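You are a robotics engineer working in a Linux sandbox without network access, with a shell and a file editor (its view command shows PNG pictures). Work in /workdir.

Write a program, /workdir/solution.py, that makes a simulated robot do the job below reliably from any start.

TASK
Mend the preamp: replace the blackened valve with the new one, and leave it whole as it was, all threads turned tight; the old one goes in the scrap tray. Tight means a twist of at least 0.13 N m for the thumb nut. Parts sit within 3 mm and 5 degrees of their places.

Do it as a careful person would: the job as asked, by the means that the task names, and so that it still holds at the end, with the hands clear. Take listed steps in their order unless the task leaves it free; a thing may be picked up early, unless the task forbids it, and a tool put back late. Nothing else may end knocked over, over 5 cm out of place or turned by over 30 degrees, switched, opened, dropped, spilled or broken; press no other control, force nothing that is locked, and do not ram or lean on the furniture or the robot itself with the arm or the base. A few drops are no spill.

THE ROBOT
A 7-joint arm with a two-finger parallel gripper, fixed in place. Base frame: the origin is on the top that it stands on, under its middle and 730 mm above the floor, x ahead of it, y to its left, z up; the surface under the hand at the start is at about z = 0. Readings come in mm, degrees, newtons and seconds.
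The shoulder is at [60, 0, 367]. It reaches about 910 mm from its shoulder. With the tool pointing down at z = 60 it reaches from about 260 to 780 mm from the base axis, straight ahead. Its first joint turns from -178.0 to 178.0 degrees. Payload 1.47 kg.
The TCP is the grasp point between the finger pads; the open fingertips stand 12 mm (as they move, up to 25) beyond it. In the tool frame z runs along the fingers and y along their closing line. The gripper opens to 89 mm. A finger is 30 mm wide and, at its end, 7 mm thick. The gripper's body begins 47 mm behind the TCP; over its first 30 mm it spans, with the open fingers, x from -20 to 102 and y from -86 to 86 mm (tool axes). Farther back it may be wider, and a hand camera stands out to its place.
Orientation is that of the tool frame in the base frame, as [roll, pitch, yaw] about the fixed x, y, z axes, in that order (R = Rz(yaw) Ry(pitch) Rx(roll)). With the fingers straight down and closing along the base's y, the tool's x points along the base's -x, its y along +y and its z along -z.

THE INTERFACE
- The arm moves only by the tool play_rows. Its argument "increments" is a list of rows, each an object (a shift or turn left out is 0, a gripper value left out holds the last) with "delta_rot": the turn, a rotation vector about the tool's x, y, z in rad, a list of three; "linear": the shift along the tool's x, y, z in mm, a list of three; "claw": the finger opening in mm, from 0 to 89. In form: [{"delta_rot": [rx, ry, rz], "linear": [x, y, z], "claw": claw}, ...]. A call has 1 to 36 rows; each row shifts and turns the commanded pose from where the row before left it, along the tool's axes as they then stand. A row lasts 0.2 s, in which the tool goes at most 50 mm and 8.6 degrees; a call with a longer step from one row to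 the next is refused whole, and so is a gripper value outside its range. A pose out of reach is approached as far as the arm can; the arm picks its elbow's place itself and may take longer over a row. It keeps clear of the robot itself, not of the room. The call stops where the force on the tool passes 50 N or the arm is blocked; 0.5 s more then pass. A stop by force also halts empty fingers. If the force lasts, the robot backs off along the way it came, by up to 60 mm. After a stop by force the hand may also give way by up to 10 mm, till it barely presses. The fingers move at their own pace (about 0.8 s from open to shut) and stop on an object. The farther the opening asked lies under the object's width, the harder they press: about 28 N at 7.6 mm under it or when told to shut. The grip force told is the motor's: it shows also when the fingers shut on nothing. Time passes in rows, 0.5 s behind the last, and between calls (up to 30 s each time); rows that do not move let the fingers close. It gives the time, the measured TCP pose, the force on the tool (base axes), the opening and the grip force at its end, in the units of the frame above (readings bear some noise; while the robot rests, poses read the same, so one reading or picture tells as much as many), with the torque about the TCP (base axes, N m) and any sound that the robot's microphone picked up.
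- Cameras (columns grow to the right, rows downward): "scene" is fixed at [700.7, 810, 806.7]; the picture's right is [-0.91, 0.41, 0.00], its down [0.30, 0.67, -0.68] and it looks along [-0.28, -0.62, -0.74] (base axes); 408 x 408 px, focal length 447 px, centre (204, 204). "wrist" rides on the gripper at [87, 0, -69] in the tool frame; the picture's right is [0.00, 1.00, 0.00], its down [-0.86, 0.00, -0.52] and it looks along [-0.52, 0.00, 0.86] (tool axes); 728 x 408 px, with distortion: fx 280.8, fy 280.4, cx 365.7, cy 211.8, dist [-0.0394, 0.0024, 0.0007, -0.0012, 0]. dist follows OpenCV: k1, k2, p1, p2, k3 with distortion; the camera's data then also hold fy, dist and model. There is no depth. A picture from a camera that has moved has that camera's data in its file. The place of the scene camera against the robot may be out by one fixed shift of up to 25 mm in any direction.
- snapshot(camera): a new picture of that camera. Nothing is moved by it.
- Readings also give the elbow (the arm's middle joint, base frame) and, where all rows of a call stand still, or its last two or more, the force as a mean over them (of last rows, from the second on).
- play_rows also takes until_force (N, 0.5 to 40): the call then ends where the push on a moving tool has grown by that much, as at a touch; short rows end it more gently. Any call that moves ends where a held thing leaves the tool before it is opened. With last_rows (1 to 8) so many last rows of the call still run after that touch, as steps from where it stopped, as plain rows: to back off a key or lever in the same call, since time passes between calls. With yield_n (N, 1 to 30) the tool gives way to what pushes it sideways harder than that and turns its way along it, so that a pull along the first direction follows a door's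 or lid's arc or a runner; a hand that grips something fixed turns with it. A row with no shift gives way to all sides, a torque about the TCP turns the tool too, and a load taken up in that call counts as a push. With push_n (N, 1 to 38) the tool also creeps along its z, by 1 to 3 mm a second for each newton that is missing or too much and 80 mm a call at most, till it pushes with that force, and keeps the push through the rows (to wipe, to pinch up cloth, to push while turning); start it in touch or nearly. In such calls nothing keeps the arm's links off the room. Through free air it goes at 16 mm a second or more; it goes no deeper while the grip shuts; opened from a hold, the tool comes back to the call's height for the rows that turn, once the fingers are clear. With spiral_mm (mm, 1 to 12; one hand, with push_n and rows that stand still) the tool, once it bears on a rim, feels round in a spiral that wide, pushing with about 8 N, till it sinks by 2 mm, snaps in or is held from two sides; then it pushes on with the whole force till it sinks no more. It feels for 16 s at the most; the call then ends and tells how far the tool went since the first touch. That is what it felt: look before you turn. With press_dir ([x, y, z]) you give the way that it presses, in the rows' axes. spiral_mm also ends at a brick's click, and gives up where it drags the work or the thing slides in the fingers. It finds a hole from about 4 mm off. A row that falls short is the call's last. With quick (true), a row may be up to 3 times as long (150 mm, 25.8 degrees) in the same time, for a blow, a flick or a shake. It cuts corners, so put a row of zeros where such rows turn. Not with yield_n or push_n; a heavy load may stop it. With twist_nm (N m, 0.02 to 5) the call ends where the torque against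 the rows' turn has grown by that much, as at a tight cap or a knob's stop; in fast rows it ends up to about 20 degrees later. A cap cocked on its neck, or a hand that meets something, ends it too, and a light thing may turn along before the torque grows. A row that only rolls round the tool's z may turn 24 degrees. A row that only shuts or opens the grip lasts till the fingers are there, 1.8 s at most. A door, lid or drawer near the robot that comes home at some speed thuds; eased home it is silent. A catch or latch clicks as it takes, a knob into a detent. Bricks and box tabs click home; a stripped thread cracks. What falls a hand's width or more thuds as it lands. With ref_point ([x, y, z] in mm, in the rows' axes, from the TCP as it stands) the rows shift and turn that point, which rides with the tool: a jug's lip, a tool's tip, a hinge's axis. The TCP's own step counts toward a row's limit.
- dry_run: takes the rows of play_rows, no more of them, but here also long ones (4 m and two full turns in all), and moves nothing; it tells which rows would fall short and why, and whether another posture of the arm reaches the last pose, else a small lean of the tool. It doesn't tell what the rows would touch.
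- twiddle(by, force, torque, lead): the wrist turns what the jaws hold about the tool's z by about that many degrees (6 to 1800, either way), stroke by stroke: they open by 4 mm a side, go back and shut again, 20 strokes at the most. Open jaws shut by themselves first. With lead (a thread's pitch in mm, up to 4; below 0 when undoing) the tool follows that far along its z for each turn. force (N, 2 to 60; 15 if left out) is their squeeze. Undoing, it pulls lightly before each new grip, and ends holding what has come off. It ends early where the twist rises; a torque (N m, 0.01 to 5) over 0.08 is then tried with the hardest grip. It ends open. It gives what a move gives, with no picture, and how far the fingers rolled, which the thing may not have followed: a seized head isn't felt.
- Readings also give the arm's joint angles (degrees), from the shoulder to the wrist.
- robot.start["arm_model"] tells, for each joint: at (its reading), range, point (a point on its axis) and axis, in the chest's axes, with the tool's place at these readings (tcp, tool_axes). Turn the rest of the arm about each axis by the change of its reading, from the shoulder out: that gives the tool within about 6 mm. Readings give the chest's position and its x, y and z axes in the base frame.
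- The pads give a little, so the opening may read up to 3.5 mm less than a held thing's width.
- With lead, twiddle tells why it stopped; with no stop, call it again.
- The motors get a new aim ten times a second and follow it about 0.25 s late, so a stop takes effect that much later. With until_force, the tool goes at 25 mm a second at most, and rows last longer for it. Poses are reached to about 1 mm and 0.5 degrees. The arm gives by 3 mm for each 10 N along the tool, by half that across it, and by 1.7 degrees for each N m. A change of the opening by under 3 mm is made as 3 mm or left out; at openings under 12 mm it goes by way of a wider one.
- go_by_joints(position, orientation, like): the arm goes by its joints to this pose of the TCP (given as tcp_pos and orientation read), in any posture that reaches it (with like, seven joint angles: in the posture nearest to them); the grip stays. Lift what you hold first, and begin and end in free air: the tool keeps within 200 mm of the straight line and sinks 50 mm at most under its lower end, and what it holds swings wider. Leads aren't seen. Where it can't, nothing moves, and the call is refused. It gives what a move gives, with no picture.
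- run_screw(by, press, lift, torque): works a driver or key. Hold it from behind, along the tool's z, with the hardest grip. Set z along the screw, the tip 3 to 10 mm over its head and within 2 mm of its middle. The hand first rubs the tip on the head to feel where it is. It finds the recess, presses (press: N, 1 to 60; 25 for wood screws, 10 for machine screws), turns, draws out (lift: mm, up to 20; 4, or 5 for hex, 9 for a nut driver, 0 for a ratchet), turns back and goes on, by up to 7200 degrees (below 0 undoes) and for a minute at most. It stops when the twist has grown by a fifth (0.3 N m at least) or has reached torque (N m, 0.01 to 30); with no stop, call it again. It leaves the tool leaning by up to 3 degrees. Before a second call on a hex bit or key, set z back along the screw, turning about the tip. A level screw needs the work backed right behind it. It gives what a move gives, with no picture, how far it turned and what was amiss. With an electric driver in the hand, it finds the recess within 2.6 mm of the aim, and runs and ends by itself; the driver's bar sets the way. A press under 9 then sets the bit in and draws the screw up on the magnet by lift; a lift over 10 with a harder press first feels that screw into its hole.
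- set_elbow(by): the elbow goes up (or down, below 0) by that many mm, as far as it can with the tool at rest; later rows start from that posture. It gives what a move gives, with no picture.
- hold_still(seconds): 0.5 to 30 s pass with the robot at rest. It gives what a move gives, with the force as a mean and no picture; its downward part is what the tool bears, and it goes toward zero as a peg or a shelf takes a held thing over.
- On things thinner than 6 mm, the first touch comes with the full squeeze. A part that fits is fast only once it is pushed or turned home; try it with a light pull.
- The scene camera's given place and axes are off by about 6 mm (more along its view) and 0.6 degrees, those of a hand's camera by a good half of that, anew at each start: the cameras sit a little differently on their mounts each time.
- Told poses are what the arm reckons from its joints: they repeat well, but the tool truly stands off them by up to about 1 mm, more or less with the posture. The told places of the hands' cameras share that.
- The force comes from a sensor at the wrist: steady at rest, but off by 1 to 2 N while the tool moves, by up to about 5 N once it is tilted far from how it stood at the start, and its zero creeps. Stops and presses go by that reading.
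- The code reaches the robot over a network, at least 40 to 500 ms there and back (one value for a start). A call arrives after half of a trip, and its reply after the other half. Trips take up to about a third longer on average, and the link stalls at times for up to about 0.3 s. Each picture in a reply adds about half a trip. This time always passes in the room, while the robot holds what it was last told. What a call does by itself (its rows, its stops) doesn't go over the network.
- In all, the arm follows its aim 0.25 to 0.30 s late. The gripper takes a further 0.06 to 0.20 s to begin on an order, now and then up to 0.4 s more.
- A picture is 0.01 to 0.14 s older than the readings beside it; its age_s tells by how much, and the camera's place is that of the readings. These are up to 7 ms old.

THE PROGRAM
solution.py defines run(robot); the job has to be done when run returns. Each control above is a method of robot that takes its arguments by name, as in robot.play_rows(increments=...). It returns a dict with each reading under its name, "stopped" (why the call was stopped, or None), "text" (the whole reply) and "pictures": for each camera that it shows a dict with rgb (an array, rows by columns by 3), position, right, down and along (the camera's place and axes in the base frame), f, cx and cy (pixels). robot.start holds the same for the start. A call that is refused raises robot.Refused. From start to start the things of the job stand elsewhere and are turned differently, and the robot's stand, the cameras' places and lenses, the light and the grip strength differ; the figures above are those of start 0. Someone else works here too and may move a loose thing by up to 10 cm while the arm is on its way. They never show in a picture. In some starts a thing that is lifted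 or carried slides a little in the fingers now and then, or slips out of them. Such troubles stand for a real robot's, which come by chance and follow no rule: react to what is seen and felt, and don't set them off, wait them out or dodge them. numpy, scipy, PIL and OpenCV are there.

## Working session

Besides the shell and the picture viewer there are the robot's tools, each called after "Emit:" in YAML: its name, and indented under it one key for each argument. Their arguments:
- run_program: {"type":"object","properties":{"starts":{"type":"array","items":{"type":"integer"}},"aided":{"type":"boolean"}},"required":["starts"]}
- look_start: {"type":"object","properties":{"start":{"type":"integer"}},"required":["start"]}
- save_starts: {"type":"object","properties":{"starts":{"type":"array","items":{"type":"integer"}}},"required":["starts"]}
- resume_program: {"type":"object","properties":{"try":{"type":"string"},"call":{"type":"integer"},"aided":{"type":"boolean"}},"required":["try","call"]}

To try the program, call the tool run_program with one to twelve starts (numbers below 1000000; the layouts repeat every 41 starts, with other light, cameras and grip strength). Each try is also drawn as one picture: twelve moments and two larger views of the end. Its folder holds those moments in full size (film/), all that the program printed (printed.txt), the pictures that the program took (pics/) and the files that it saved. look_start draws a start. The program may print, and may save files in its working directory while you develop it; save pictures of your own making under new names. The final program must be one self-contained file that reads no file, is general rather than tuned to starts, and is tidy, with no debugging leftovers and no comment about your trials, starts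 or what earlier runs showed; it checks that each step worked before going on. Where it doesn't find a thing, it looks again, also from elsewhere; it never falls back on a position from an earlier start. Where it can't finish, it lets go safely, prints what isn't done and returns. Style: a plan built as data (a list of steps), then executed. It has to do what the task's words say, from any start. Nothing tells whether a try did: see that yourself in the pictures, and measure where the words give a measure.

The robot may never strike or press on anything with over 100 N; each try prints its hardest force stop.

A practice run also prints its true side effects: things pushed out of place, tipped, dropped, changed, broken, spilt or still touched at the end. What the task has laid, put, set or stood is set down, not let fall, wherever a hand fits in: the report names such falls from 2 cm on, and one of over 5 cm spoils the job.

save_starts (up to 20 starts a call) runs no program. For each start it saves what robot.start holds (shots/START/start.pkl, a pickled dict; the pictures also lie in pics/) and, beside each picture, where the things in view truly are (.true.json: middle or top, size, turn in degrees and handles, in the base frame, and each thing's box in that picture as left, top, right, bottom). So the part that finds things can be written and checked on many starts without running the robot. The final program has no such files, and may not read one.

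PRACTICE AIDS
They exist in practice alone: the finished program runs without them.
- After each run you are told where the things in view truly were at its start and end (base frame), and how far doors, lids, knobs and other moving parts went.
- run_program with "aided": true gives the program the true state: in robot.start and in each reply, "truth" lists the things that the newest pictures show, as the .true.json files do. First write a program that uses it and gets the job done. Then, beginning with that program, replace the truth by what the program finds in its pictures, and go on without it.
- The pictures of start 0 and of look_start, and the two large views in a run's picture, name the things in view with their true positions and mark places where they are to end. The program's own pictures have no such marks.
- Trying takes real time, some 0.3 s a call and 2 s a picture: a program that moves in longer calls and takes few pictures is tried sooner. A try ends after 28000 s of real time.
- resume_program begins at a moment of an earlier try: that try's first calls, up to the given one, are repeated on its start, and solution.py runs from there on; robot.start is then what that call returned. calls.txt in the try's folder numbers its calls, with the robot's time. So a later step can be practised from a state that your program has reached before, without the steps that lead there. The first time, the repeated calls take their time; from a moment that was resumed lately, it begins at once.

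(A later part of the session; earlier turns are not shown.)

```bash
cd /workdir && cat src/12_things.py
```

```text
# ------------------------------------------------------------------ the parts

# The preamp's frame lies on the bench midway between its studs, with y toward its back.
STUD, SOCKET = 82.0, 30.0
DECK, SOCKET_TOP, GUARD_TOP, STUD_TOP = 33.0, 36.0, 105.4, 115.0
GUARD_HEIGHT, GUARD_RIM, NUT_HEIGHT, NUT_RADIUS, PITCH = 10.1, 12.0, 13.0, 9.45, 0.8
THREAD = 2180.0  # how far a nut turns from tight till it is free
PIN, BASE_HEIGHT, BASE_RADIUS, GLASS_RADIUS, VALVE_TOP = 12.0, 19.0, 14.85, 13.8, 62.0
TRAY_FLOOR, TRAY_RIM = 4.0, 25.0


def nut_model():
    """A thumb nut, from the middle of its underside."""
    return (Model().ring(0, 0, NUT_HEIGHT, NUT_RADIUS).ring(0, 0, 0.1, NUT_RADIUS).ring(0, 0, NUT_HEIGHT, 2.57, 10)
            .drum(0, 0, 0, NUT_HEIGHT, NUT_RADIUS).outline(0, 0, 0, NUT_HEIGHT, NUT_RADIUS, 4))


def guard_model():
    """The guard, from the middle of its top."""
    model = Model().oblong(-96, 96, -22, 22, 0, 6).box(-96, 96, -22, 22, -GUARD_HEIGHT, 0)
    for side in (-1, 1):
        model.line((-96, 22 * side, -GUARD_HEIGHT), (96, 22 * side, -GUARD_HEIGHT), 6)
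        for x in (11 * side, 33 * side, 55 * side):
            model.oblong(x - 2.5, x + 2.5, -13, 13, 0, 5)
    return model


def valve_model(cap_height, cap_radius):
    """A valve, from the middle of its base's underside, with z toward its top and its stripe at -y."""
    return (Model().ring(0, 0, 0, BASE_RADIUS, 40).ring(0, 0, BASE_HEIGHT, BASE_RADIUS, 24)
            .ring(0, 0, cap_height, cap_radius, 36).drum(0, 0, -PIN, 0, 9.5)
            .drum(0, 0, 0, BASE_HEIGHT, BASE_RADIUS).drum(0, 0, BASE_HEIGHT, 56, cap_radius)
            .outline(0, 0, 0, BASE_HEIGHT, BASE_RADIUS, 10).outline(0, 0, 23, 46, GLASS_RADIUS, 6))


def tray_model():
    """The scrap tray, from the middle of its underside."""
    model = Model().box(-42, 42, -64, 64, 0, TRAY_FLOOR - 2)
    for side in (-1, 1):
        model.line((44 * side, -56, TRAY_RIM), (44 * side, 56, TRAY_RIM))
        model.line((-34, 66.5 * side, TRAY_RIM), (34, 66.5 * side, TRAY_RIM))
        model.box(*sorted(side * vec(41, 46)), -68, 68, 0, TRAY_RIM)
        model.box(-46, 46, *sorted(side * vec(63, 68)), 0, TRAY_RIM)
    return model


def preamp_model(guard=False, nuts=(), empty=()):
    """The preamp with or without its guard; nuts and empty sockets are named by their sides."""
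    model = Model().oblong(-98, 98, -37, 73, DECK, 6).box(-98, 98, -37, 73, 0, DECK)
    model.box(-39, 39, 40, 71, DECK, 75)
    for side in (-1, 1):
        x = SOCKET * side
        model.oblong(x - 18, x + 18, -18, 18, SOCKET_TOP - 0.1)
        model.loop([(x, -18.7, DECK), (x - 3, -24.5, DECK), (x + 3, -24.5, DECK)], 3)
        model.drum(STUD * side, 0, DECK, 103, 5.4).outline(STUD * side, 0, DECK, 103, 5.4, 8)
        model.drum(STUD * side, 0, 103, STUD_TOP, 2.2)
        if side in empty:
            model.oblong(x - 11, x + 11, -11, 11, SOCKET_TOP)
            for across in (-5.75, 5.75):
                model.ring(x + across, -5.8, SOCKET_TOP, 2.0, 8).ring(x + across, 5.73, SOCKET_TOP, 1.5, 8)
        else:
            model.drum(x, 0, SOCKET_TOP, SOCKET_TOP + VALVE_TOP, 16)
        if side in nuts:
            model.add(nut_model(), vec(STUD * side, 0, GUARD_TOP))
    return model.add(guard_model(), UP * GUARD_TOP) if guard else model


# ------------------------------------------------------------ colour searches

# Hues (see View.hues) against those of the bench's wood: their middle and their spread.
MATERIALS = {
    "wood": ((0.0, -0.01, -0.15), (0.055, 0.065, 0.6)),
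    "mat": ((-0.52, 0.02, -0.6), (0.22, 0.1, 0.6)),
    "shaded mat": ((-0.55, 0.0, -1.3), (0.22, 0.1, 0.7)),
    "cloth": ((-0.27, 0.32, -0.4), (0.1, 0.1, 0.4)),
    "paper": ((-0.07, 0.14, -0.1), (0.06, 0.06, 0.5)),
    "beech": ((0.11, -0.13, -0.3), (0.07, 0.08, 0.6)),
    "cream": ((-0.05, 0.07, 0.0), (0.05, 0.06, 0.55)),
    "steel": ((-0.11, 0.22, -0.2), (0.07, 0.07, 0.35)),
    "black": ((-0.08, 0.2, -1.1), (0.13, 0.14, 0.55)),
    "red": ((0.8, 0.03, -1.0), (0.35, 0.2, 0.8)),
    "brass": ((0.1, -0.7, -0.1), (0.2, 0.35, 1.0)),
    "brown": ((0.13, 0.1, -1.2), (0.15, 0.13, 0.55)),
    "glass": ((-0.1, 0.14, -0.6), (0.16, 0.12, 0.8)),
}
BENCH = ("wood", "mat")


def green_pixels(view):
    """Where the green cutting mat shows, under any light."""
    red, blue, _ = view.hues.transpose(2, 0, 1)
    return ndimage.binary_opening((red < -0.17) & (blue < 0) & (view.clear > 0.5), iterations=2)


def wood_hues(views):
    """The hues of the bench's wood: the commonest near those that the mat's own suggest."""
    mat = np.vstack([view.hues[green_pixels(view)] for view in views])
    if len(mat) < 2000:
        return None
    hues = np.vstack([view.hues[view.clear > 0.5][::7] for view in views])
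    wood = np.median(mat, 0) + (0.55, -0.03, 0.6)
    for _ in range(8):
        weight = np.exp(-(((hues - wood) / (0.04, 0.04, 0.2)) ** 2).sum(1)) + 1e-12
        wood = weight @ hues / weight.sum()
    return wood


class Sight:
    """Some views together, read as materials."""

    def __init__(self, views, wood):
        self.views, self.wood, self.images = views, wood, {}

    def image(self, view, materials):
        """How much each pixel looks like one of the materials, beside whether it is clear."""
        if (id(view), materials) not in self.images:
            hues = view.hues - self.wood.astype(np.float32)
            far = np.min([(((hues - np.float32(MATERIALS[name][0])) / np.float32(MATERIALS[name][1])) ** 2).sum(2)
                          for name in materials], 0)
            self.images[id(view), materials] = np.dstack([view.clear / (1 + far ** 3), view.clear])
        return self.images[id(view), materials]

    def each(self, materials, points):
        """For each view and point: the likeness to the materials, and whether the point is in view."""
        both = np.array([view.sample(self.image(view, materials), view.project(points)) for view in self.views])
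        return both[..., 0], both[..., 1]

    def share(self, materials, points):
        """The mean likeness over the views and over the points' last axis; low where little is in view."""
        like, seen = self.each(materials, points)
        return like.sum((0, -1)) / np.maximum(seen.sum((0, -1)), 0.7 * points.shape[-2])

    def score(self, looks, places):
        """How well a thing's looks fit at each of some places (x, y, yaw, z), from 0 to 1."""
        x0, y0, yaw, z0 = places.T[..., None]
        cos, sin = np.cos(np.radians(yaw)), np.sin(np.radians(yaw))
        total = 0
        for materials, weight, points in looks:
            x, y, z = points.T
            share = self.share(materials, np.dstack([x0 + cos * x - sin * y, y0 + sin * x + cos * y, z0 + z]))
            if materials is BENCH:
                share[places[:, 3] > 0] = 0.6
            total = total + abs(weight) * np.log(0.05 + 0.95 * (share if weight > 0 else 1 - share))
        return np.exp(total / sum(abs(weight) for _, weight, _ in looks))

    def search(self, looks, spots, turns=36, count=5):
        """The best few places for a thing, as (score, pose), with its first patch over one of the spots."""
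        materials, _, points = looks[0]
        anchor = points.mean(0)
        likeness = self.share(materials, spots[:, None] + grid((-3, 3), (-3, 3), anchor[2]))
        spots = spots[np.argsort(-likeness)[:min(600, (likeness > 0.15).sum())]]
        if not len(spots):
            return []
        places = np.vstack([np.insert(spots - turn("z", yaw) @ anchor * (1, 1, 0), 2, yaw, 1)
                            for yaw in np.arange(turns) * 360 / turns])
        scores, found = self.score(looks, places), []
        steps = np.array(list(product(*[(0, -1, 1)] * 3, (0,))))
        while len(found) < count and scores.max() > 0.1:
            best = places[scores.argmax()]
            scores[scores.argmax()] = 0
            for size in (3, 3, 2, 2, 1, 1, 0.5):
                near = best + steps * size
                tried = self.score(looks, near)
                best = near[tried.argmax()]
            scores[np.linalg.norm((places - best) * (1, 1, 0, 1), axis=1) < 30] = 0
            found.append((float(tried.max()), flat_pose(best, *best[2:])))
        return sorted(found, key=lambda entry: -entry[0])


# A thing's looks are patches: their materials, their weight (below 0: anything else) and their points.

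@dataclass(eq=False)
class Posture:
    """A way for a thing to lie: its looks in a level frame on the bench, and its own frame in that one."""
    looks: list
    offset: Pose
    slack: np.ndarray
    turns: int = 36  # at how many turns its looks are tried
    yaws: tuple = (0, 6, -6)  # by how much it may be turned from what they tell
    repeats: tuple = ()  # shifts along it after which its edges look nearly the same

    def place(self, pose):
        """The level frame in which a thing at this pose lies: on the bench, or on top of another thing."""
        level = pose @ self.offset.inv()
        return flat_pose(level.p, level.yaw, level.p[2] * (level.p[2] > 3))


def preamp_posture(guard):
    looks = [(("steel",), 1, grid((-31, -10, 10, 31), (47, 55, 63), 73)),
             (("steel",), -0.7, border(46, 22, 73) + (0, 55, 0)),
             (("cream",), 1, grid((-91, -68, 68, 91), (42, 66), DECK)),
             (("cream",), 0.5, grid((-91, -62, 0, 62, 91), (-31,), DECK)),
             (("cream",), -0.5, border(112, 69, DECK / 2) + (0, 18, 0))]
    looks += [(("black",), 1, grid((-90, -66, -22, 22, 66, 90), (-17, 17), GUARD_TOP))] * guard
    return Posture(looks, Pose(0 * UP), NEAR_BENCH)


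TRAY_FLAT = Posture([(("red",), 0.1, grid((22, 30), (44, 52), TRAY_FLOOR)),
                     (("red",), 1, grid((-30, 0, 30), (-50, -17, 17, 50), TRAY_FLOOR)),
                     (("red",), 1, border(41, 63, TRAY_RIM - 5)),
                     (("red",), -1, border(51, 73, TRAY_RIM - 5))], Pose(0 * UP), ON_BENCH)
GUARD_FLAT = Posture([(("black",), 1, grid((-22, 0, 22), (-16, 0, 16), GUARD_HEIGHT)),
                      (("black",), 1, grid((-91, -68, -44, 44, 68, 91), (-18, 18), GUARD_HEIGHT)),
                      (BENCH, 1, border(106, 33, GUARD_HEIGHT / 2))],
                     Pose(UP * GUARD_HEIGHT), NEAR_BENCH, repeats=(22, -22, 22, -22))
NUT_FLAT = Posture([(("brass",), 1, circle(6.2, NUT_HEIGHT, 8)),
                    (("brass",), -0.7, circle(15, NUT_HEIGHT - 3, 12)),
                    (BENCH, 0.5, circle(24, NUT_HEIGHT / 2, 12))], Pose(0 * UP), ROUND_ON_BENCH, 1, (0,))
NUT_ON_EDGE = Posture(NUT_FLAT.looks, Pose(vec(-NUT_HEIGHT / 2, 0, NUT_RADIUS), frame(vec(1, 0, 0), UP)),
                      ROLLED_OVER, 1, range(0, 180, 30))
STANDING = Posture([(("black", "glass", "steel"), 1, circle(7, PIN + VALVE_TOP - 3, 8)),
                    (("black", "glass", "steel", "brown"), 1,
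                     np.vstack([circle(7, PIN + z, 4) for z in (3, 15, 30, 45)])),
                    (BENCH, 1, circle(30, 40, 12))], Pose(UP * PIN), ROUND_ON_BENCH, 1, (0,))
LYING = Posture([(("brown",), 1.3, grid((4, 9.5, 15), (-9, 0, 9), 15)),
                 (("glass", "black"), 1, grid((28, 37, 46, 54), (-4, 4), 15)),
                 (("brown",), -0.5, grid((-10, 30, 40), (-9, 9), 15)),
                 (BENCH, 1, border(50, 26, 8) + (25, 0, 0))],
                Pose(UP * 15, frame(vec(1, 0, -0.03), UP)), ROLLED_OVER)


def soundness(view, pose):
    """Two signs of a sound valve: the light that comes through its glass, and the glitter of its mirrored top."""
    facing = azimuth(pose.local(view.camera.p))
    wall = [heading(facing + angle) * GLASS_RADIUS + UP * z for angle in range(-60, 61, 15) for z in range(24, 42, 3)]
    top = np.vstack([circle(radius, VALVE_TOP - radius ** 2 / 25, 16) for radius in (2, 4, 6, 8)])
    wall, top = (np.log(view.colours(pose(points)).mean(1) + 6) for points in (wall, top))
    return vec(np.median(wall), top.std())


def stripe_angle(view, pose):
    """By how much a valve is turned from a pose, told by the pale stripe on its base; None if that isn't seen."""
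    outward = circle(1, 0, 360) @ turn("z", 90)
    points = pose(outward[:, None] * BASE_RADIUS + np.arange(4, 15, 2)[:, None] * UP)
    light = np.log(view.colours(points).mean(2) + 6).mean(1)
    facing = outward @ unit(pose.local(view.camera.p) * (1, 1, 0))
    band = (light - np.maximum(np.roll(light, 16), np.roll(light, -16))) * (facing > 0.5)
    peak = band.argmax()
    if band[peak] * facing[peak] < 0.35:
        return None
    near = peak + np.arange(-14, 15)
    weight = np.maximum(light[near % 360] - (light[peak] - 0.7 * band[peak]), 0)
    return wrap(float(near @ weight / weight.sum()))
```

```bash
cd /workdir && grep -n -i "slip\|Trying" runs/049_start144/printed.txt | cut -c1-220 | head -40; tail -5 runs/049_start144/printed.txt | cut -c1-300; ls runs/049_start144; cat dev/trace.py; cat dev/drop.py
```

```text
2:Trying to take off the guard: the guard slipped out of the jaws.
4:Trying to lay the blackened valve in the scrap tray: the blackened valve slipped out of the jaws.
5:Trying to screw on the right thumb nut: the right thumb nut slipped out of the jaws.
6:Trying to screw on the right thumb nut: the right thumb nut doesn't take its thread.
7:Trying to screw on the right thumb nut: the right thumb nut doesn't take its thread.
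8:Trying to screw on the right thumb nut: the right thumb nut doesn't take its thread.
9:Trying to screw on the right thumb nut: the right thumb nut doesn't take its thread.
10:Trying to screw on the right thumb nut: the right thumb nut doesn't take its thread.
Trying to screw on the right thumb nut: the right thumb nut doesn't take its thread.
Trying to screw on the right thumb nut: the right thumb nut doesn't take its thread.
Trying to screw on the right thumb nut: the right thumb nut doesn't take its thread.
Trying to screw on the right thumb nut: the right thumb nut doesn't take its thread.
Not done: screw on the right thumb nut; slide the preamp back; look the work over.
calls.txt
film
film.png
pics
printed.txt
solution.py
trace.txt
views.pkl


# ---- development trace
import pickle as _pk, time as _tm, traceback as _tb
_LOG=open('trace.txt','w'); _TRUTH=[]; _VIEWS=[]
def L(*a):
    _LOG.write(' '.join(np.array2string(x,precision=2,suppress_small=True) if isinstance(x,np.ndarray) else f'{x:.2f}' if isinstance(x,float) else str(x) for x in a)+'\n'); _LOG.flush()
class _Robot:
    def __init__(s,r): s.r=r; s.start=r.start; s.Refused=r.Refused; s.n=0
    def __getattr__(s,name):
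        f=getattr(s.r,name)
        def g(**k):
            s.n+=1
            try: o=f(**k)
            except s.Refused as e:
                L(f'#{s.n} REFUSED',e,{a:np.round(b).tolist() for a,b in k.items() if a!='increments'},'from',s.q); raise
            s.q=o.get('joint angles')
            if o.get('truth'): _TRUTH[:]=o['truth']
            if name=='snapshot': L(f'#{s.n} look'); return o
            if name=='hold_still': return o
            x=o['text'].split('chest axes')[-1].split('\n')[1:]
            opts={a:b for a,b in k.items() if a not in('increments','position','orientation','like','camera')}
            import sys; fr=sys._getframe(1); st=[]
            while fr and len(st)<12:
                if fr.f_code.co_name not in('play','go','move','call','carry_out','run','g','w','<module>','_run0'): st.append(fr.f_code.co_name)
                if fr.f_code.co_name=='carry_out': break
                fr=fr.f_back
            L(f'#{s.n}',o['t'],'<'.join(st[:3]),opts or '',o['tcp_pos'],'az',round(wrap(o['orientation'][2]),1),'q7',round(o['joint angles'][6]),'F',o['wrist_force'],'Mz',o['moment'][2],*(['tilt',np.degrees(Rotation.from_euler('xyz',o['orientation'],degrees=True).as_matrix()[:2,2]),'M',o['moment'][:2]] if 'push_home' in st else []),'gap',o['finger_gap'],'STOP '+o['stopped'][:110] if o['stopped'] else '',' | '.join(l[:160] for l in x if l and not l.startswith(('mean','picture','stopped'))))
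            if o.get('truth'): _TRUTH[:]=o['truth']
            return o
        return g
def _wrap(cls,name,after):
    f=getattr(cls,name)
    def w(s,*a,**k):
        r=f(s,*a,**k); after(s,r,*a); return r
    setattr(cls,name,w)
def _truth(part):
    p=part.pose((0,0,25)) if 'valve' in part.name else part.pose((0,18,0)) if part.name=='preamp' else part.pose.p
    c=[t for t in _TRUTH if part.name.split()[-1] in t['name'].split()[-1:]]
    if not c: return ''
    t=min(c,key=lambda t:np.linalg.norm(np.array(t.get('centre',t.get('top')))[:2]-p[:2]))
    return f"err {np.round(p[:2]-t.get('centre',t.get('top'))[:2],1)} true z {t.get('centre',t.get('top'))[2]} yaw {t['yaw']} tilt {t.get('tilt')}"
def _seen(s,r,part,*a): L('   seen',part.name,r,*((part.pose.p,part.pose.yaw,_truth(part)) if r else ()))
_wrap(Bench,'spot',_seen); _wrap(Bench,'confirm',_seen)
_wrap(Handler,'check_grasp',lambda s,r,v,*a:L('   grasp',s.bench.grasp.p,np.degrees(Rotation.from_matrix(s.bench.grasp.R).as_euler('xyz')),'vs home',*([s.bench.home(s.bench.held).local((v.tool@s.bench.grasp).p)] if a else [])))
_wrap(Handler,'hold',lambda s,r,*a:L('   hold',s.bench.grasp.p,np.degrees(Rotation.from_matrix(s.bench.grasp.R).as_euler('xyz'))))
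def _keep(s,v):
    b=s.bench; _VIEWS.append(dict(n=s.arm.robot.n,told=(v.told.p,v.told.R),mount=v.mount.copy(),tool=(v.tool.p,v.tool.R),gap=s.arm.gap,wood=b.wood,truth=list(_TRUTH),held=b.held and b.held.name,grasp=b.held and (b.grasp.p,b.grasp.R),
        parts={p.name:(p.fitted,p.pose and (p.pose.p,p.pose.R)) for p in b.parts}))
_wrap(Handler,'look',_keep)
_fit0=fit; _best0=best_fit; _quiet=[0]
def _say(tag,model,pose,r): L('  ',tag,len(model.points),'match',float(r[1]),'moved',r[0].p-pose.p,np.degrees(turn_between(pose.R,r[0].R)))
def fit(views,model,pose,*a,**k):
    r=_fit0(views,model,pose,*a,**k)
    if _quiet[0]: _quiet[0]+=1
    else: _say('fit',model,pose,r)
    return r
def best_fit(views,model,gs,*a,**k):
    _quiet[0]=1; r=_best0(views,model,gs,*a,**k); _say(f'best({_quiet[0]-1})',model,gs[0],r); _quiet[0]=0; return r
_search0=Sight.search
def _search(s,*a,**k):
    r=_search0(s,*a,**k); L('   search',[(round(x[0],2),np.round(x[1].p[:2]).astype(int).tolist()) for x in r]); return r
Sight.search=_search
_sound0=soundness
def soundness(v,p):
    r=_sound0(v,p); L('   sound',r); return r
_stripe0=stripe_angle
def stripe_angle(v,p):
    r=_stripe0(v,p); L('   stripe',r,None if r is None else wrap(r+p.yaw),[(t['yaw']) for t in _TRUTH if t['name']=='valve']); return r
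_carry0=carry_out
def carry_out(job,name,*a):
    L('==',name,round(_tm.process_time())); return _carry0(job,name,*a)
_F0=Failed.__init__
def _F(s,m): _F0(s,m); L('   FAILED',m)
Failed.__init__=_F
_run0=run
def run(robot):
    try: _run0(_Robot(robot))
    finally: _pk.dump(_VIEWS,open('views.pkl','wb'))
_wrap(Job,'height_over_home',lambda s,r,*a:L('   height',float(r)))


# ---- development: open the jaws at a random moment of some carries, to practise recoveries
_D={'count':{}}; _hold0=Handler.hold; _call0=Arm.call; _note0=Arm.note; _check0=Handler.check_held
def _hold(s,part,pose):
    if 'rng' not in _D:
        _D['rng']=r=np.random.default_rng(int(s.arm.robot.start['pictures']['scene']['rgb'].sum())+DROPSEED)
        keys=[(n,w) for n in ('left thumb nut','right thumb nut','guard','new valve') for w in (0,1)]+[('blackened valve',0)]
        keys=[k for k in keys if any(o in k[0] for o in DROPONLY.split(','))]
        _D['due']={keys[i] for i in r.choice(len(keys),min(DROPS,len(keys)),replace=False)}
    import sys; f=sys._getframe(1); names=[]
    while f: names.append(f.f_code.co_name); f=f.f_back
    back=int(any(n in names for n in ('fit_nut','fit_guard','fit_new_valve')) and 'stand_up' not in names)
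    key=(part.name,back); _D['at']=None
    if key in _D['due'] and 'recover' not in names:
        _D['due'].discard(key); _D['at']=_D['t']+_D['rng'].uniform(0.5,22 if back else 10); _D['key']=key; _D['job']=s
    return _hold0(s,part,pose)
def _note(s,reply): _D['t']=reply['t']; _note0(s,reply)
def _check(s):
    if _D.get('at') and _D['t']>_D['at'] and s.bench.held:
        _D['at']=None; h=s.bench.held; w=s.arm.pose@s.bench.grasp
        print('DROP',_D['key'],np.round(s.bench.home(h).local(w.p)).tolist()); L('   DROP',_D['key']); s.arm.grip(s.arm.gap+14); s.arm.grip(0)
    _check0(s)
Handler.hold=_hold; Arm.note=_note; Handler.check_held=_check
DROPS,DROPSEED,DROPONLY=2,3,'guard,valve'
```

```bash
cd /workdir && cat src/20_arm.py
```

```text
# ----------------------------------------------------------------------- arm

class Chain:
    """The arm's kinematics, for many poses at once, with the elbow kept upright."""

    DRIVEN = [0, 1, 3, 4, 5, 6]
    LEVER, WRIST, EASY_REACH = 300.0, 240.0, 700.0

    def __init__(self, start):
        model = start["arm_model"]
        chest = Pose(vec(*start["chest position"]), np.array(start["chest axes"]).T)
        self.at = np.array(model["at"])
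        self.low, self.high = np.array(model["range"]).T
        self.points, self.axes = chest(model["point"]), unit(np.array(model["axis"]) @ chest.R.T)
        self.tool = chest @ Pose(vec(*model["tcp"]), np.array(model["tool_axes"]).T)
        self.shoulder, self.foot = self.points[1], self.points[1] * (1, 1, 0)

    def forward(self, joints):
        """The tool's places, its axes and the Jacobians at these joint angles."""
        R, shift = np.tile(np.eye(3), (len(joints), 1, 1)), np.zeros((len(joints), 3))
        axes, points = [], []
        for axis, point, angle in zip(self.axes, self.points, np.radians(joints - self.at).T):
            axes.append(R @ axis)
            points.append(R @ point + shift)
            swing = turn_by(axes[-1] * angle[:, None])
            R, shift = swing @ R, np.einsum("nij,nj->ni", swing, shift - points[-1]) + points[-1]
        p = R @ self.tool.p + shift
        columns = [np.hstack([np.cross(a, p - b), a * self.LEVER]) for a, b in zip(axes, points)]
        return p, R @ self.tool.R, np.stack(columns, -1)

    def descend(self, p, R, joints):
        """Damped Newton steps from these joint angles toward the poses."""
        joints = np.array(joints, float)
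        for _ in range(30):
            at, axes, jacobian = self.forward(joints)
            twist = Rotation.from_matrix(R @ axes.transpose(0, 2, 1)).as_rotvec()
            miss = np.hstack([p - at, twist * self.LEVER])
            J = jacobian[:, :, self.DRIVEN]
            step = np.linalg.solve(J.transpose(0, 2, 1) @ J + 20 * np.eye(6),
                                   np.einsum("nij,ni->nj", J, miss)[..., None])[..., 0]
            joints[:, self.DRIVEN] += np.degrees(step / np.maximum(np.abs(step).max(1, keepdims=True) / 0.4, 1))
        joints[:, [4, 6]] = wrap(joints[:, [4, 6]])
        room = np.minimum(joints - self.low, self.high - joints).min(1)
        agility = np.linalg.svd(J, compute_uv=False)[:, -1]
        ease = np.min([room / 25, agility / 60, (joints[:, 1] + 60) / 30], 0).clip(0, 1)
        return joints, np.where(np.linalg.norm(miss, axis=1) < 0.5, ease, 0)

    def solve(self, poses):
        """Joint angles for each pose and their ease, from 0 (out of reach) to 1."""
        p, R = np.array([pose.p for pose in poses]), np.array([pose.R for pose in poses])
        wrist = p - self.WRIST * R[:, :, 2] - self.shoulder
        seed = np.tile(vec(0, 10, 0, 100, 0, 60, 0), (len(poses), 1))
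        seed[:, 0] = np.degrees(np.arctan2(wrist[:, 1], wrist[:, 0]))
        spare = self.forward(seed)[1].transpose(0, 2, 1) @ R
        seed[:, 6] = np.degrees(np.arctan2(spare[:, 1, 0] - spare[:, 0, 1], spare[:, 0, 0] + spare[:, 1, 1]))
        return self.descend(p, R, seed)

    def overhead(self, pose, height):
        """The pose raised to a height, and drawn in as far as that needs."""
        pose = pose.raised(max(height - pose.p[2], 0))
        wrist = pose.backed(self.WRIST).p - self.shoulder
        excess = np.hypot(*wrist[:2]) - np.sqrt(max(self.EASY_REACH ** 2 - wrist[2] ** 2, 0))
        return pose.shifted(-heading(azimuth(wrist)) * max(excess, 0))

    def radius(self, p):
        return np.linalg.norm((p - self.shoulder)[..., :2], axis=-1)

    def bearing(self, p):
        return azimuth(p - self.shoulder)


class Arm:
    """The robot's controls, with a record of the pose that it was last told to take."""

    GIVE = vec(0.2, 0.2, 0.45)  # mm for each newton, with the tool upright

    def __init__(self, robot):
        self.robot, self.chain = robot, Chain(robot.start)
        self.note(robot.start)
        self.aim = self.pose
        self.mount = np.zeros(6)
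        self.camera = self.pose.inv() @ View(robot.start["pictures"]["wrist"]).told

    def call(self, control, **arguments):
        try:
            self.note(control(**arguments))
        except self.robot.Refused as refusal:
            raise Failed(f"the robot refused: {refusal}") from None

    def note(self, reply):
        self.pose = Pose(vec(*reply["tcp_pos"]),
                         Rotation.from_euler("xyz", reply["orientation"], degrees=True).as_matrix())
        self.joints, self.force, self.moment = (vec(*reply[key]) for key in ("joint angles", "wrist_force", "moment"))
        self.gap, self.text, self.stopped = reply["finger_gap"], reply["text"], reply["stopped"]
        self.lost = "left the" in (self.stopped or "")

    def play(self, poses, claw=None, **options):
        """Play a row for each pose, carrying over what rounding leaves; tell whether nothing stopped the arm."""
        rows, here = [], self.aim
        for pose in poses:
            shift, twist = here.local(pose.p).round(1), turn_between(here.R, pose.R).round(3)
            rows.append({"linear": shift.tolist(), "delta_rot": twist.tolist()})
            here = here.nudged(np.r_[shift, twist])
        if claw is not None:
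            rows[0]["claw"] = float(claw)
        for first in range(0, len(rows), 36):
            self.call(self.robot.play_rows, increments=rows[first:first + 36], **options)
            if self.stopped:
                self.aim = self.pose
                return False
        self.aim = here
        return True

    def move(self, *goals, step=40.0, rest=0, **options):
        """Go in straight lines through some poses, and rest for some rows; tell whether nothing stopped the arm."""
        poses = []
        for start, goal in zip((self.aim, *goals), goals):
            way = start.way_to(goal)
            count = int(max(np.linalg.norm(way[:3]) / step, np.linalg.norm(way[3:]) / np.radians(8))) + 1
            poses += [start.nudged(way * (i + 1) / count) for i in range(count)]
        return self.play(poses + poses[-1:] * rest, **options)

    def go(self, *goals, **options):
        """A move through free air."""
        if not self.move(*goals, **options):
            raise Failed(f"the arm was stopped on its way: {self.stopped}")

    def touch(self, goal, force=3.0, step=2.0):
        """Go gently toward a pose; tell whether something was met on the way."""
        start, way = self.aim, unit(goal.p - self.aim.p)
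        if self.move(goal, step=step, until_force=force):
            return False
        self.aim = Pose(start.p + way * ((self.pose.p - start.p) @ way), goal.R)
        return True

    def settle(self, goal):
        """Go to a pose in free air, and take out most of what the readings still show of a miss."""
        self.go(goal, step=10)
        for _ in range(2):
            miss = goal.p - self.pose.p
            if np.linalg.norm(miss * (1, 1, 0.5)) < 0.7:
                break
            self.aim = self.aim.shifted(-0.6 * miss)
            self.go(goal)

    def roll(self, degrees, advance=0.0, **options):
        """Roll about the tool's axis while advancing along it."""
        count = int(abs(degrees) / 23.5) + 1
        way = vec(0, 0, advance, 0, 0, np.radians(degrees))
        return self.play([self.aim.nudged(way * (i + 1) / count) for i in range(count)], **options)

    def grip(self, opening):
        self.play([self.aim], claw=opening)

    def press(self, force, **options):
        """Push down for a second or more, then let up; return whether something snapped home, and the torque felt."""
        self.play([self.aim] * 5, push_n=force, **options)
        heard, torque = self.text, self.moment[2]
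        for _ in range(4):
            if np.linalg.norm(self.force) > 3.5:
                self.go(self.aim.shifted(self.GIVE * self.force))
                heard += self.text
        self.aim = self.pose
        return "snap" in heard, torque

    def twiddle(self, degrees, torque):
        """Turn a nut on by up to some degrees; tell whether the twist rose to the torque."""
        self.call(self.robot.twiddle, by=degrees, torque=torque, lead=PITCH, force=30)
        self.aim = self.pose
        return "rose to the torque" in self.text

    def swing(self, goal, joints):
        """Go to a pose by the joints, in stages if the way bends much, and by rows if that is refused."""
        places, axes, _ = self.chain.forward(np.linspace(self.joints, joints, 13))
        way = list(map(Pose, places, axes))
        if np.linalg.norm(places[6] - places[::12].mean(0)) > 140 or places[6, 2] < places[::12, 2].min() - 25:
            self.swing(way[6], (self.joints + joints) / 2)
            return self.swing(goal, joints)
        try:
            self.call(self.robot.go_by_joints, position=goal.p.tolist(), like=joints.tolist(),
                      orientation=Rotation.from_matrix(goal.R).as_euler("xyz", degrees=True).tolist())
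            self.aim = self.pose if self.stopped else goal
        except Failed:
            self.move(*way[1:-1], goal)
        if self.stopped or np.linalg.norm(self.pose.p - goal.p) > 10:
            raise Failed(f"the arm didn't get there: {self.stopped}")

    def look(self):
        """A view from the hand camera, placed by the tool's readings, with which its own data don't quite agree."""
        self.call(self.robot.hold_still, seconds=0.5)
        view = View(self.robot.snapshot(camera="wrist")["pictures"]["wrist"], self.mount)
        view.tool, view.told = self.pose, self.pose @ self.camera
        view.blinds.append((hand_model(self.gap), view.tool))
        return view
```

```bash
cd /workdir && grep -n "== screw on the right" -A 140 runs/049_start144/trace.txt | cut -c1-200 | grep -v "^.*search\|best(" | head -130
```

```text
651:== screw on the right thumb nut 56
652-#473 882.60 travel<approach<pick_up  [79.4, 656.8, 180.1] az 72.10 q7 16 F [0.4, 1.2, 0.6] Mz 0.01 gap 35.30  
653-#474 884.10 swing<travel<approach  [323.9, 521.1, 179.8] az 60.30 q7 3 F [0.6, 1.4, 0.5] Mz 0.01 gap 35.30  
654-#475 889.30 touch<touch<travel {'until_force': 10} [323.9, 522.6, 72.7] az 60.40 q7 4 F [0.1, 1.0, 0.2] Mz 0.01 gap 35.30  
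655-#477 look
659-   seen right thumb nut True [323.31 522.02  -0.03] -149.90 
660-#478 892.00 come_down<close_on<pick_up  [323.1, 522.9, 60.4] az 60.40 q7 4 F [0.2, 1.5, 0.4] Mz 0.02 gap 35.30  
661-#479 894.60 touch<touch<come_down {'until_force': 6} [323.3, 522.4, 27.6] az 60.40 q7 4 F [0.3, 1.0, 0.1] Mz 0.01 gap 35.30  
662-#480 896.00 grip<shut_on<close_on  [323.3, 522.3, 27.5] az 60.10 q7 4 F [0.5, 1.1, 0.0] Mz 0.01 gap 19.50  
663-   hold [-0.24 -0.   27.53] [-180.    0. -150.]
664-#481 897.40 pick_up<fetch<fit_nut  [323.2, 522.2, 37.8] az 60.10 q7 4 F [0.4, 1.6, -0.2] Mz 0.01 gap 19.50  
665-#482 898.70 pick_up<fetch<fit_nut  [323.4, 522.2, 72.7] az 60.10 q7 4 F [0.5, 1.6, 0.3] Mz 0.01 gap 0.00 STOP stopped in row 1: the held thing left the tool; the commanded pose is now the measured
666-   FAILED the arm was stopped on its way: stopped in row 1: the held thing left the tool; the commanded pose is now the measured one
667-   FAILED the right thumb nut slipped out of the jaws
668-#483 900.30 grip<get_clear<recover  [323.3, 522.1, 72.4] az 60.10 q7 4 F [0.1, 1.6, 0.2] Mz 0.01 gap 30.00  
669-#484 903.10 touch<touch<get_clear {'until_force': 15} [322.7, 522.0, 118.2] az 60.10 q7 4 F [0.5, 1.7, 0.1] Mz 0.00 gap 30.00  
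670-#485 905.00 survey<recover  [322.8, 521.9, 329.7] az 60.10 q7 4 F [0.5, 1.4, -0.6] Mz 0.01 gap 0.00  
671-#486 907.20 swing<view_from_above<survey  [53.1, 420.1, 389.6] az 90.80 q7 1 F [-0.2, 1.5, 0.7] Mz 0.00 gap 0.00  
672-#488 look
673-#489 911.40 swing<view_from_above<survey  [245.5, 539.1, 390.0] az 70.90 q7 0 F [0.1, 1.3, 0.5] Mz 0.00 gap 0.00  
674-#491 look
675-#492 915.60 swing<view_from_above<survey  [324.6, 325.9, 390.2] az 50.80 q7 -1 F [0.2, 1.0, 0.6] Mz 0.00 gap 0.00  
676-#494 look
677-#495 918.90 swing<view_from_above<survey  [183.7, 359.5, 389.9] az 71.00 q7 0 F [0.5, 1.4, 0.4] Mz 0.02 gap 0.00  
678-#497 look
680-   seen preamp True [134.79 596.71  -0.7 ] -46.83 
682-   seen scrap tray True [213.94 392.77   0.  ] 165.34 
687-   seen right thumb nut True [332.46 513.62   0.12] -149.90 
688-#498 925.80 swing<travel<approach  [332.7, 514.1, 180.1] az -164.80 q7 -132 F [0.6, 1.2, 0.1] Mz 0.01 gap 0.00  
689-#499 927.20 grip<travel<approach  [332.5, 514.0, 180.0] az -164.90 q7 -132 F [0.9, 0.9, 0.1] Mz 0.01 gap 34.60  
690-#500 932.40 touch<touch<travel {'until_force': 10} [332.3, 513.6, 72.8] az -164.90 q7 -130 F [0.7, 1.2, 0.4] Mz 0.02 gap 34.60  
691-#502 look
693-   seen right thumb nut True [332.22 513.24   0.02] -149.90 
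694-#503 935.10 come_down<close_on<pick_up  [332.7, 513.0, 60.7] az -164.90 q7 -131 F [0.5, 1.5, 0.1] Mz 0.01 gap 34.60  
695-#504 937.70 touch<touch<come_down {'until_force': 6} [332.3, 513.4, 27.7] az -164.90 q7 -131 F [0.5, 1.5, 0.4] Mz 0.01 gap 34.60  
696-#505 939.10 grip<shut_on<close_on  [332.2, 513.3, 27.8] az -164.90 q7 -131 F [0.3, 1.5, 0.6] Mz 0.01 gap 19.50  
697-   hold [-0.01  0.   27.78] [-180.   -0.  -15.]
698-#506 940.50 pick_up<fetch<fit_nut  [332.4, 513.3, 37.9] az -164.90 q7 -131 F [0.3, 1.4, -0.2] Mz 0.00 gap 19.50  
699-#507 941.70 pick_up<fetch<fit_nut  [332.2, 513.3, 72.6] az -164.90 q7 -130 F [0.3, 1.5, 0.1] Mz 0.01 gap 19.50  
700-#508 943.30 travel<line_up<fit_nut  [331.7, 513.1, 180.1] az -164.90 q7 -131 F [0.6, 1.3, -0.4] Mz 0.00 gap 19.50  
701-#509 947.60 swing<travel<line_up  [190.5, 537.3, 180.2] az 43.20 q7 33 F [0.7, 1.1, -0.4] Mz 0.01 gap 19.10  
702-#510 948.90 touch<touch<travel {'until_force': 10} [190.6, 537.2, 167.8] az 43.20 q7 33 F [0.6, 1.2, -0.1] Mz 0.01 gap 19.10  
703-#512 look
704-   fit 58 match 0.97 moved [-1.35 -1.11 -1.81] [ 0.01 -0.    0.  ]
705-   grasp [-1.75 -0.11 29.58] [-179.99    0.     90.  ] vs home
707-   seen preamp True [134.68 596.76  -0.05] -46.84 
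708-#513 952.00 line_up<fit_nut  [193.7, 536.6, 154.2] az 43.20 q7 33 F [0.7, 1.0, 0.2] Mz 0.01 gap 19.10  
709-#514 954.50 touch<touch<line_up {'until_force': 3.0} [193.8, 536.9, 142.8] az 43.20 q7 33 F [0.6, 1.3, 0.6] Mz 0.02 gap 19.10 STOP stopped in row 8: the force on the tool changed by as much as was
710-#516 look
711-   fit 58 match 0.82 moved [ 1.28  1.2  -0.  ] [ 0.01 -0.01  0.  ]
713-   grasp [ 0.   -0.12 27.77] [-179.99    0.01   90.  ] vs home [2.16 2.22 9.6 ]
714-#517 957.10 line_up<fit_nut  [193.7, 536.7, 145.7] az 43.20 q7 33 F [0.4, 1.4, -0.3] Mz 0.01 gap 19.10  
715-#518 958.10 settle<sink<fit_nut  [190.1, 537.2, 145.7] az 43.20 q7 33 F [0.6, 1.2, -0.4] Mz 0.01 gap 19.10  
716-#519 959.10 settle<sink<fit_nut  [190.4, 537.0, 145.6] az 43.20 q7 33 F [0.6, 1.3, -0.2] Mz 0.01 gap 19.10  
717-#520 961.30 touch<touch<sink {'until_force': 4} [191.1, 536.8, 133.3] az 43.20 q7 33 F [0.2, 1.1, 1.8] Mz 0.01 gap 19.10  
718-#521 962.30 release<let_go<fit_nut  [191.1, 536.8, 133.3] az 43.20 q7 33 F [0.6, 1.7, 2.2] Mz 0.01 gap 19.10  
719-#522 963.50 grip<release<let_go  [191.1, 536.7, 133.1] az 43.20 q7 33 F [0.5, 1.2, 0.4] Mz 0.01 gap 35.30  
720-#523 964.90 release<let_go<fit_nut  [191.0, 536.6, 178.1] az 43.20 q7 33 F [0.6, 1.5, 0.0] Mz 0.01 gap 35.30  
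721-#524 966.00 travel<approach<straddle  [191.2, 536.9, 180.0] az 43.20 q7 33 F [0.8, 1.1, 0.2] Mz 0.00 gap 35.30  
722-#525 967.60 swing<travel<approach  [190.9, 536.6, 183.2] az 76.30 q7 1 F [0.6, 1.3, 0.4] Mz 0.01 gap 35.30  
723-#527 look
730-   seen preamp True [134.92 596.73   0.36] -46.80 
731-#528 974.00 come_down<straddle<screw_down  [191.0, 537.1, 171.3] az 76.20 q7 1 F [0.7, 1.3, 0.4] Mz 0.02 gap 35.30  
732-#529 976.50 touch<touch<come_down {'until_force': 6} [190.7, 536.9, 138.3] az 76.20 q7 1 F [0.7, 1.2, 0.2] Mz 0.01 gap 35.30  
733-#530 978.80 roll<roll_to<screw_down  [190.7, 536.7, 138.9] az -133.50 q7 -133 F [0.8, 1.1, 0.1] Mz 0.00 gap 35.30  
734-#531 979.80 settle<roll_to<screw_down  [190.8, 536.6, 138.8] az -133.80 q7 -133 F [0.5, 1.1, 0.3] Mz 0.01 gap 35.30  
735-#532 981.10 grip<shut_on<screw_down  [190.7, 536.6, 138.8] az -133.80 q7 -133 F [0.6, 1.2, 0.5] Mz 0.01 gap 19.10  
736-#533 982.10 screw_down<fit_nut  [190.7, 536.7, 138.8] az -133.80 q7 -133 F [0.7, 0.4, 2.8] Mz 0.00 gap 19.10  
737-#534 985.90 roll<screw_down<fit_nut {'twist_nm': 0.1} [191.1, 536.7, 137.8] az -74.10 q7 136 F [0.5, -1.1, 3.6] Mz 0.01 gap 18.80  
738-#535 987.70 grip<screw_down<fit_nut  [191.1, 536.6, 137.7] az -74.40 q7 137 F [0.6, 1.1, 0.4] Mz 0.01 gap 35.30  
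739-#536 991.10 roll<roll_to<screw_down  [190.6, 537.1, 136.9] az -133.60 q7 -132 F [0.9, 0.7, -0.1] Mz 0.00 gap 35.30  
740-#537 992.10 settle<roll_to<screw_down  [190.3, 537.1, 138.2] az -133.90 q7 -132 F [0.5, 1.2, 0.2] Mz 0.01 gap 35.30  
741-#538 993.50 grip<shut_on<screw_down  [190.5, 536.8, 137.9] az -133.70 q7 -132 F [0.6, 0.8, 0.3] Mz 0.01 gap 20.10  
742-#539 994.50 screw_down<fit_nut  [190.5, 536.9, 137.8] az -133.70 q7 -132 F [0.6, 0.1, 2.6] Mz 0.01 gap 20.10  
743-#540 997.90 roll<screw_down<fit_nut {'twist_nm': 0.1} [190.5, 537.2, 136.2] az -73.90 q7 137 F [0.7, 1.3, 2.7] Mz 0.00 gap 19.10  
744-#541 999.30 grip<screw_down<fit_nut  [190.4, 537.2, 136.0] az -73.80 q7 137 F [0.7, 0.9, 0.3] Mz 0.01 gap 35.30  
745-#542 1002.70 roll<roll_to<screw_down  [190.8, 537.0, 135.5] az -133.50 q7 -132 F [0.4, 1.2, 0.4] Mz 0.01 gap 35.30  
746-#543 1003.70 settle<roll_to<screw_down  [191.0, 537.1, 136.6] az -133.90 q7 -132 F [0.5, 1.0, 0.1] Mz 0.01 gap 35.30  
747-#544 1005.00 grip<shut_on<screw_down  [191.1, 537.0, 137.8] az -133.90 q7 -132 F [0.8, 0.7, 0.6] Mz 0.01 gap 20.10  
748-#545 1006.00 screw_down<fit_nut  [191.1, 537.1, 137.7] az -133.90 q7 -132 F [0.3, -1.1, 4.5] Mz 0.01 gap 20.10  
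749-#546 1009.50 roll<screw_down<fit_nut {'twist_nm': 0.1} [191.0, 537.4, 136.1] az -74.00 q7 137 F [-0.1, 0.3, 4.0] Mz 0.00 gap 19.10  
750-#547 1010.70 grip<screw_down<fit_nut  [190.8, 537.0, 135.3] az -73.50 q7 136 F [0.0, 0.8, 0.1] Mz 0.01 gap 35.30  
751-#548 1014.10 roll<roll_to<screw_down  [190.9, 537.4, 135.1] az -133.60 q7 -133 F [0.5, 0.8, 0.3] Mz 0.01 gap 35.30  
752-#549 1015.10 settle<roll_to<screw_down  [191.2, 537.3, 136.0] az -133.70 q7 -133 F [0.6, 0.8, 0.4] Mz 0.01 gap 35.30  
753-#550 1016.50 grip<shut_on<screw_down  [191.3, 537.3, 135.9] az -133.70 q7 -133 F [0.7, 0.9, 0.4] Mz 0.01 gap 20.10  
754-#551 1020.30 roll<screw_down<fit_nut {'twist_nm': 0.1} [190.5, 536.8, 135.8] az -73.80 q7 136 F [0.6, 1.1, 0.0] Mz 0.01 gap 20.10  
755-#552 1021.60 grip<screw_down<fit_nut  [190.4, 536.9, 135.8] az -73.70 q7 136 F [0.7, 1.0, 0.1] Mz 0.01 gap 34.60  
756-#553 1025.00 roll<roll_to<screw_down  [189.8, 536.8, 135.5] az -133.50 q7 -133 F [0.4, 1.0, 0.4] Mz 0.01 gap 34.60  
757-#554 1026.00 settle<roll_to<screw_down  [190.3, 536.9, 135.6] az -133.80 q7 -132 F [0.6, 1.0, 0.3] Mz 0.01 gap 34.60  
758-#555 1027.40 grip<shut_on<screw_down  [190.3, 536.8, 135.5] az -133.80 q7 -132 F [0.7, 0.8, 0.5] Mz 0.02 gap 20.10  
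759-#556 1030.80 roll<screw_down<fit_nut {'twist_nm': 0.1} [191.0, 537.1, 135.6] az -73.70 q7 136 F [0.5, 1.3, 2.3] Mz 0.01 gap 20.10  
760-#557 1032.20 grip<screw_down<fit_nut  [191.2, 536.9, 134.4] az -73.50 q7 136 F [0.7, 1.0, 0.2] Mz 0.01 gap 34.60  
761-#558 1035.60 roll<roll_to<screw_down  [189.9, 536.8, 134.7] az -133.50 q7 -132 F [0.7, 1.2, 0.4] Mz 0.01 gap 34.60  
762-#559 1036.60 settle<roll_to<screw_down  [190.4, 536.8, 134.6] az -133.70 q7 -132 F [0.6, 1.0, 0.4] Mz 0.01 gap 34.60  
763-#560 1038.00 grip<shut_on<screw_down  [190.4, 536.7, 134.5] az -133.70 q7 -132 F [0.5, 1.3, 0.5] Mz 0.01 gap 18.80  
764-#561 1041.50 roll<screw_down<fit_nut {'twist_nm': 0.1} [191.1, 536.8, 134.7] az -73.70 q7 136 F [0.9, 1.0, 0.5] Mz 0.01 gap 18.80  
765-#562 1042.80 grip<screw_down<fit_nut  [190.7, 536.8, 134.6] az -73.60 q7 136 F [0.6, 0.6, 0.6] Mz 0.02 gap 35.30  
766-#563 1046.30 roll<roll_to<screw_down  [190.7, 536.9, 134.6] az -133.40 q7 -132 F [0.8, 0.8, 0.0] Mz 0.00 gap 35.30  
767-#564 1047.30 settle<roll_to<screw_down  [190.8, 536.7, 134.6] az -133.50 q7 -132 F [0.8, 0.8, 0.4] Mz 0.02 gap 35.30  
768-#565 1048.70 grip<shut_on<screw_down  [190.9, 536.7, 134.7] az -133.50 q7 -132 F [0.8, 0.8, 0.5] Mz 0.01 gap 20.10  
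769-#566 1052.10 roll<screw_down<fit_nut {'twist_nm': 0.1} [190.9, 537.2, 134.3] az -73.80 q7 136 F [1.2, -0.1, 3.3] Mz 0.03 gap 19.50  
770-#567 1053.30 grip<screw_down<fit_nut  [190.7, 537.2, 133.7] az -73.50 q7 136 F [0.4, 1.2, 0.3] Mz 0.01 gap 34.60  
771-#568 1056.70 roll<roll_to<screw_down  [189.5, 537.0, 133.2] az -133.50 q7 -133 F [0.3, 1.1, 0.5] Mz 0.01 gap 34.60  
772-#569 1057.70 settle<roll_to<screw_down  [190.2, 537.2, 133.3] az -133.80 q7 -132 F [0.8, 1.2, 0.3] Mz 0.01 gap 34.60  
773-#570 1059.10 grip<shut_on<screw_down  [190.3, 537.2, 133.3] az -133.80 q7 -132 F [1.2, 1.2, 0.3] Mz 0.01 gap 20.10  
774-#571 1062.50 roll<screw_down<fit_nut {'twist_nm': 0.1} [190.6, 536.9, 133.4] az -73.60 q7 136 F [0.8, 1.1, 0.2] Mz 0.01 gap 20.10  
775-#572 1063.80 grip<screw_down<fit_nut  [190.5, 536.9, 133.3] az -73.50 q7 136 F [0.8, 0.8, 0.4] Mz 0.01 gap 34.60  
776-#573 1067.20 roll<roll_to<screw_down  [190.4, 536.8, 133.1] az -133.50 q7 -133 F [0.3, 0.9, 0.0] Mz 0.01 gap 34.60  
777-#574 1068.20 settle<roll_to<screw_down  [191.0, 537.0, 133.3] az -133.80 q7 -133 F [0.9, 1.2, 0.5] Mz 0.01 gap 34.60  
778-#575 1069.60 grip<shut_on<screw_down  [191.0, 537.1, 133.4] az -133.80 q7 -133 F [1.0, 1.5, 0.9] Mz 0.01 gap 19.10  
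779-#576 1073.00 roll<screw_down<fit_nut {'twist_nm': 0.1} [190.9, 536.8, 133.8] az -73.90 q7 137 F [0.8, 1.3, 0.1] Mz 0.01 gap 19.10  
780-#577 1074.40 grip<screw_down<fit_nut  [190.7, 536.8, 133.3] az -73.80 q7 137 F [0.7, 1.3, 0.1] Mz 0.01 gap 35.30  
781-#578 1077.80 roll<roll_to<screw_down  [190.4, 536.8, 133.8] az -133.60 q7 -132 F [0.7, 1.3, 0.7] Mz 0.01 gap 35.30  
782-#579 1078.80 settle<roll_to<screw_down  [190.5, 536.8, 133.7] az -133.60 q7 -132 F [0.6, 0.9, 0.2] Mz 0.02 gap 35.30  
783-#580 1080.20 grip<shut_on<screw_down  [190.5, 536.7, 133.7] az -133.60 q7 -132 F [0.7, 1.0, 0.3] Mz 0.02 gap 19.50  
784-#581 1083.60 roll<screw_down<fit_nut {'twist_nm': 0.1} [190.4, 537.1, 133.6] az -73.80 q7 136 F [0.7, 0.8, 0.2] Mz 0.02 gap 19.50  
785-#582 1085.00 grip<screw_down<fit_nut  [190.5, 537.0, 133.6] az -73.60 q7 136 F [0.8, 1.0, 0.3] Mz 0.02 gap 34.60  
786-#583 1088.50 roll<roll_to<screw_down  [190.7, 536.5, 133.4] az -133.60 q7 -133 F [0.5, 0.9, 0.2] Mz 0.01 gap 34.60  
787-#584 1089.60 settle<roll_to<screw_down  [190.9, 536.7, 133.6] az -133.80 q7 -133 F [0.6, 0.9, 0.3] Mz 0.01 gap 34.60  
788-#585 1091.20 grip<shut_on<screw_down  [190.9, 536.7, 133.5] az -133.80 q7 -133 F [0.5, 1.1, 0.5] Mz 0.01 gap 20.10  
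789-#586 1094.50 roll<screw_down<fit_nut {'twist_nm': 0.1} [190.7, 537.2, 133.5] az -73.90 q7 136 F [0.9, 1.1, 0.6] Mz 0.01 gap 20.10  
790-#587 1095.90 grip<screw_down<fit_nut  [190.4, 537.1, 133.3] az -73.80 q7 136 F [0.6, 1.2, 0.3] Mz 0.01 gap 34.60  
791-   FAILED the right thumb nut doesn't take its thread
```

```bash
cd /workdir && cat > solution.py <<'EOF'
def run(robot):
    r = robot.snapshot(camera="wrist")
    for t in r.get("truth", []):
        if "nut" in t["name"]:
            print(t)
EOF
sed -n 500,504p runs/049_start144/calls.txt | cut -c1-200
```

```text
500 933.9 s snapshot
501 935.1 s play_rows
502 937.7 s play_rows
503 939.1 s play_rows
504 940.5 s play_rows
```

Emit:
resume_program:
  try: "049_start144"
  call: 501
  aided: true

```text
start 144: the program ran to its end; ended at 935 s after 1 calls; force stops 0; side effects: none; picture: runs/050_start144/film.png
truly, at the start (base frame, mm): valve preamp middle [148.0, 610.0, 58.0], turned -47.0 degrees; valve guard middle [135.0, 597.0, 100.0], turned -47.0 degrees; valve middle [115.0, 619.0, 61.0], turned -47.0 degrees; valve middle [362.0, 343.0, 15.0], turned -5.0 degrees; thumb nut middle [79.0, 657.0, 112.0], turned -47.0 degrees; thumb nut middle [191.0, 537.0, 112.0], turned -47.0 degrees; blackened valve middle [155.0, 575.0, 61.0], turned -47.0 degrees; scrap tray top [211.0, 391.0, 4.0], turned -15.0 degrees; preamp leaflet middle [506.0, 502.0, 133.0], turned -87.0 degrees; noise module middle [377.0, 223.0, 26.0], turned -93.0 degrees; scrap tray middle [211.0, 391.0, 13.0], turned -15.0 degrees
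truly, at the end (base frame, mm): valve preamp middle [148.0, 609.0, 58.0], turned -47.0 degrees; valve guard middle [134.0, 597.0, 101.0], turned -47.0 degrees; valve middle [114.0, 619.0, 61.0], turned -47.0 degrees; valve middle [156.0, 575.0, 67.0], turned -47.0 degrees; thumb nut middle [79.0, 657.0, 112.0], turned 39.0 degrees; thumb nut middle [350.0, 513.0, 7.0], turned 140.0 degrees; blackened valve middle [213.0, 387.0, 19.0], turned 155.0 degrees; scrap tray top [211.0, 391.0, 4.0], turned -15.0 degrees; valve block middle [347.0, 665.0, 10.0], turned -90.0 degrees; preamp leaflet middle [506.0, 502.0, 133.0], turned -87.0 degrees; scrap tray middle [211.0, 391.0, 13.0], turned -15.0 degrees; noise module middle [377.0, 223.0, 26.0], turned -93.0 degrees
{'name': 'thumb nut', 'centre': [79.0, 657.0, 112.0], 'size': [20.0, 19.0, 13.0], 'yaw': 39.0, 'tilt': 0, 'foot_top_z': [106.0, 119.0]}
{'name': 'thumb nut', 'centre': [350.0, 513.0, 7.0], 'size': [20.0, 19.0, 13.0], 'yaw': 140.0, 'tilt': 0, 'foot_top_z': [0.0, 13.0]}
```

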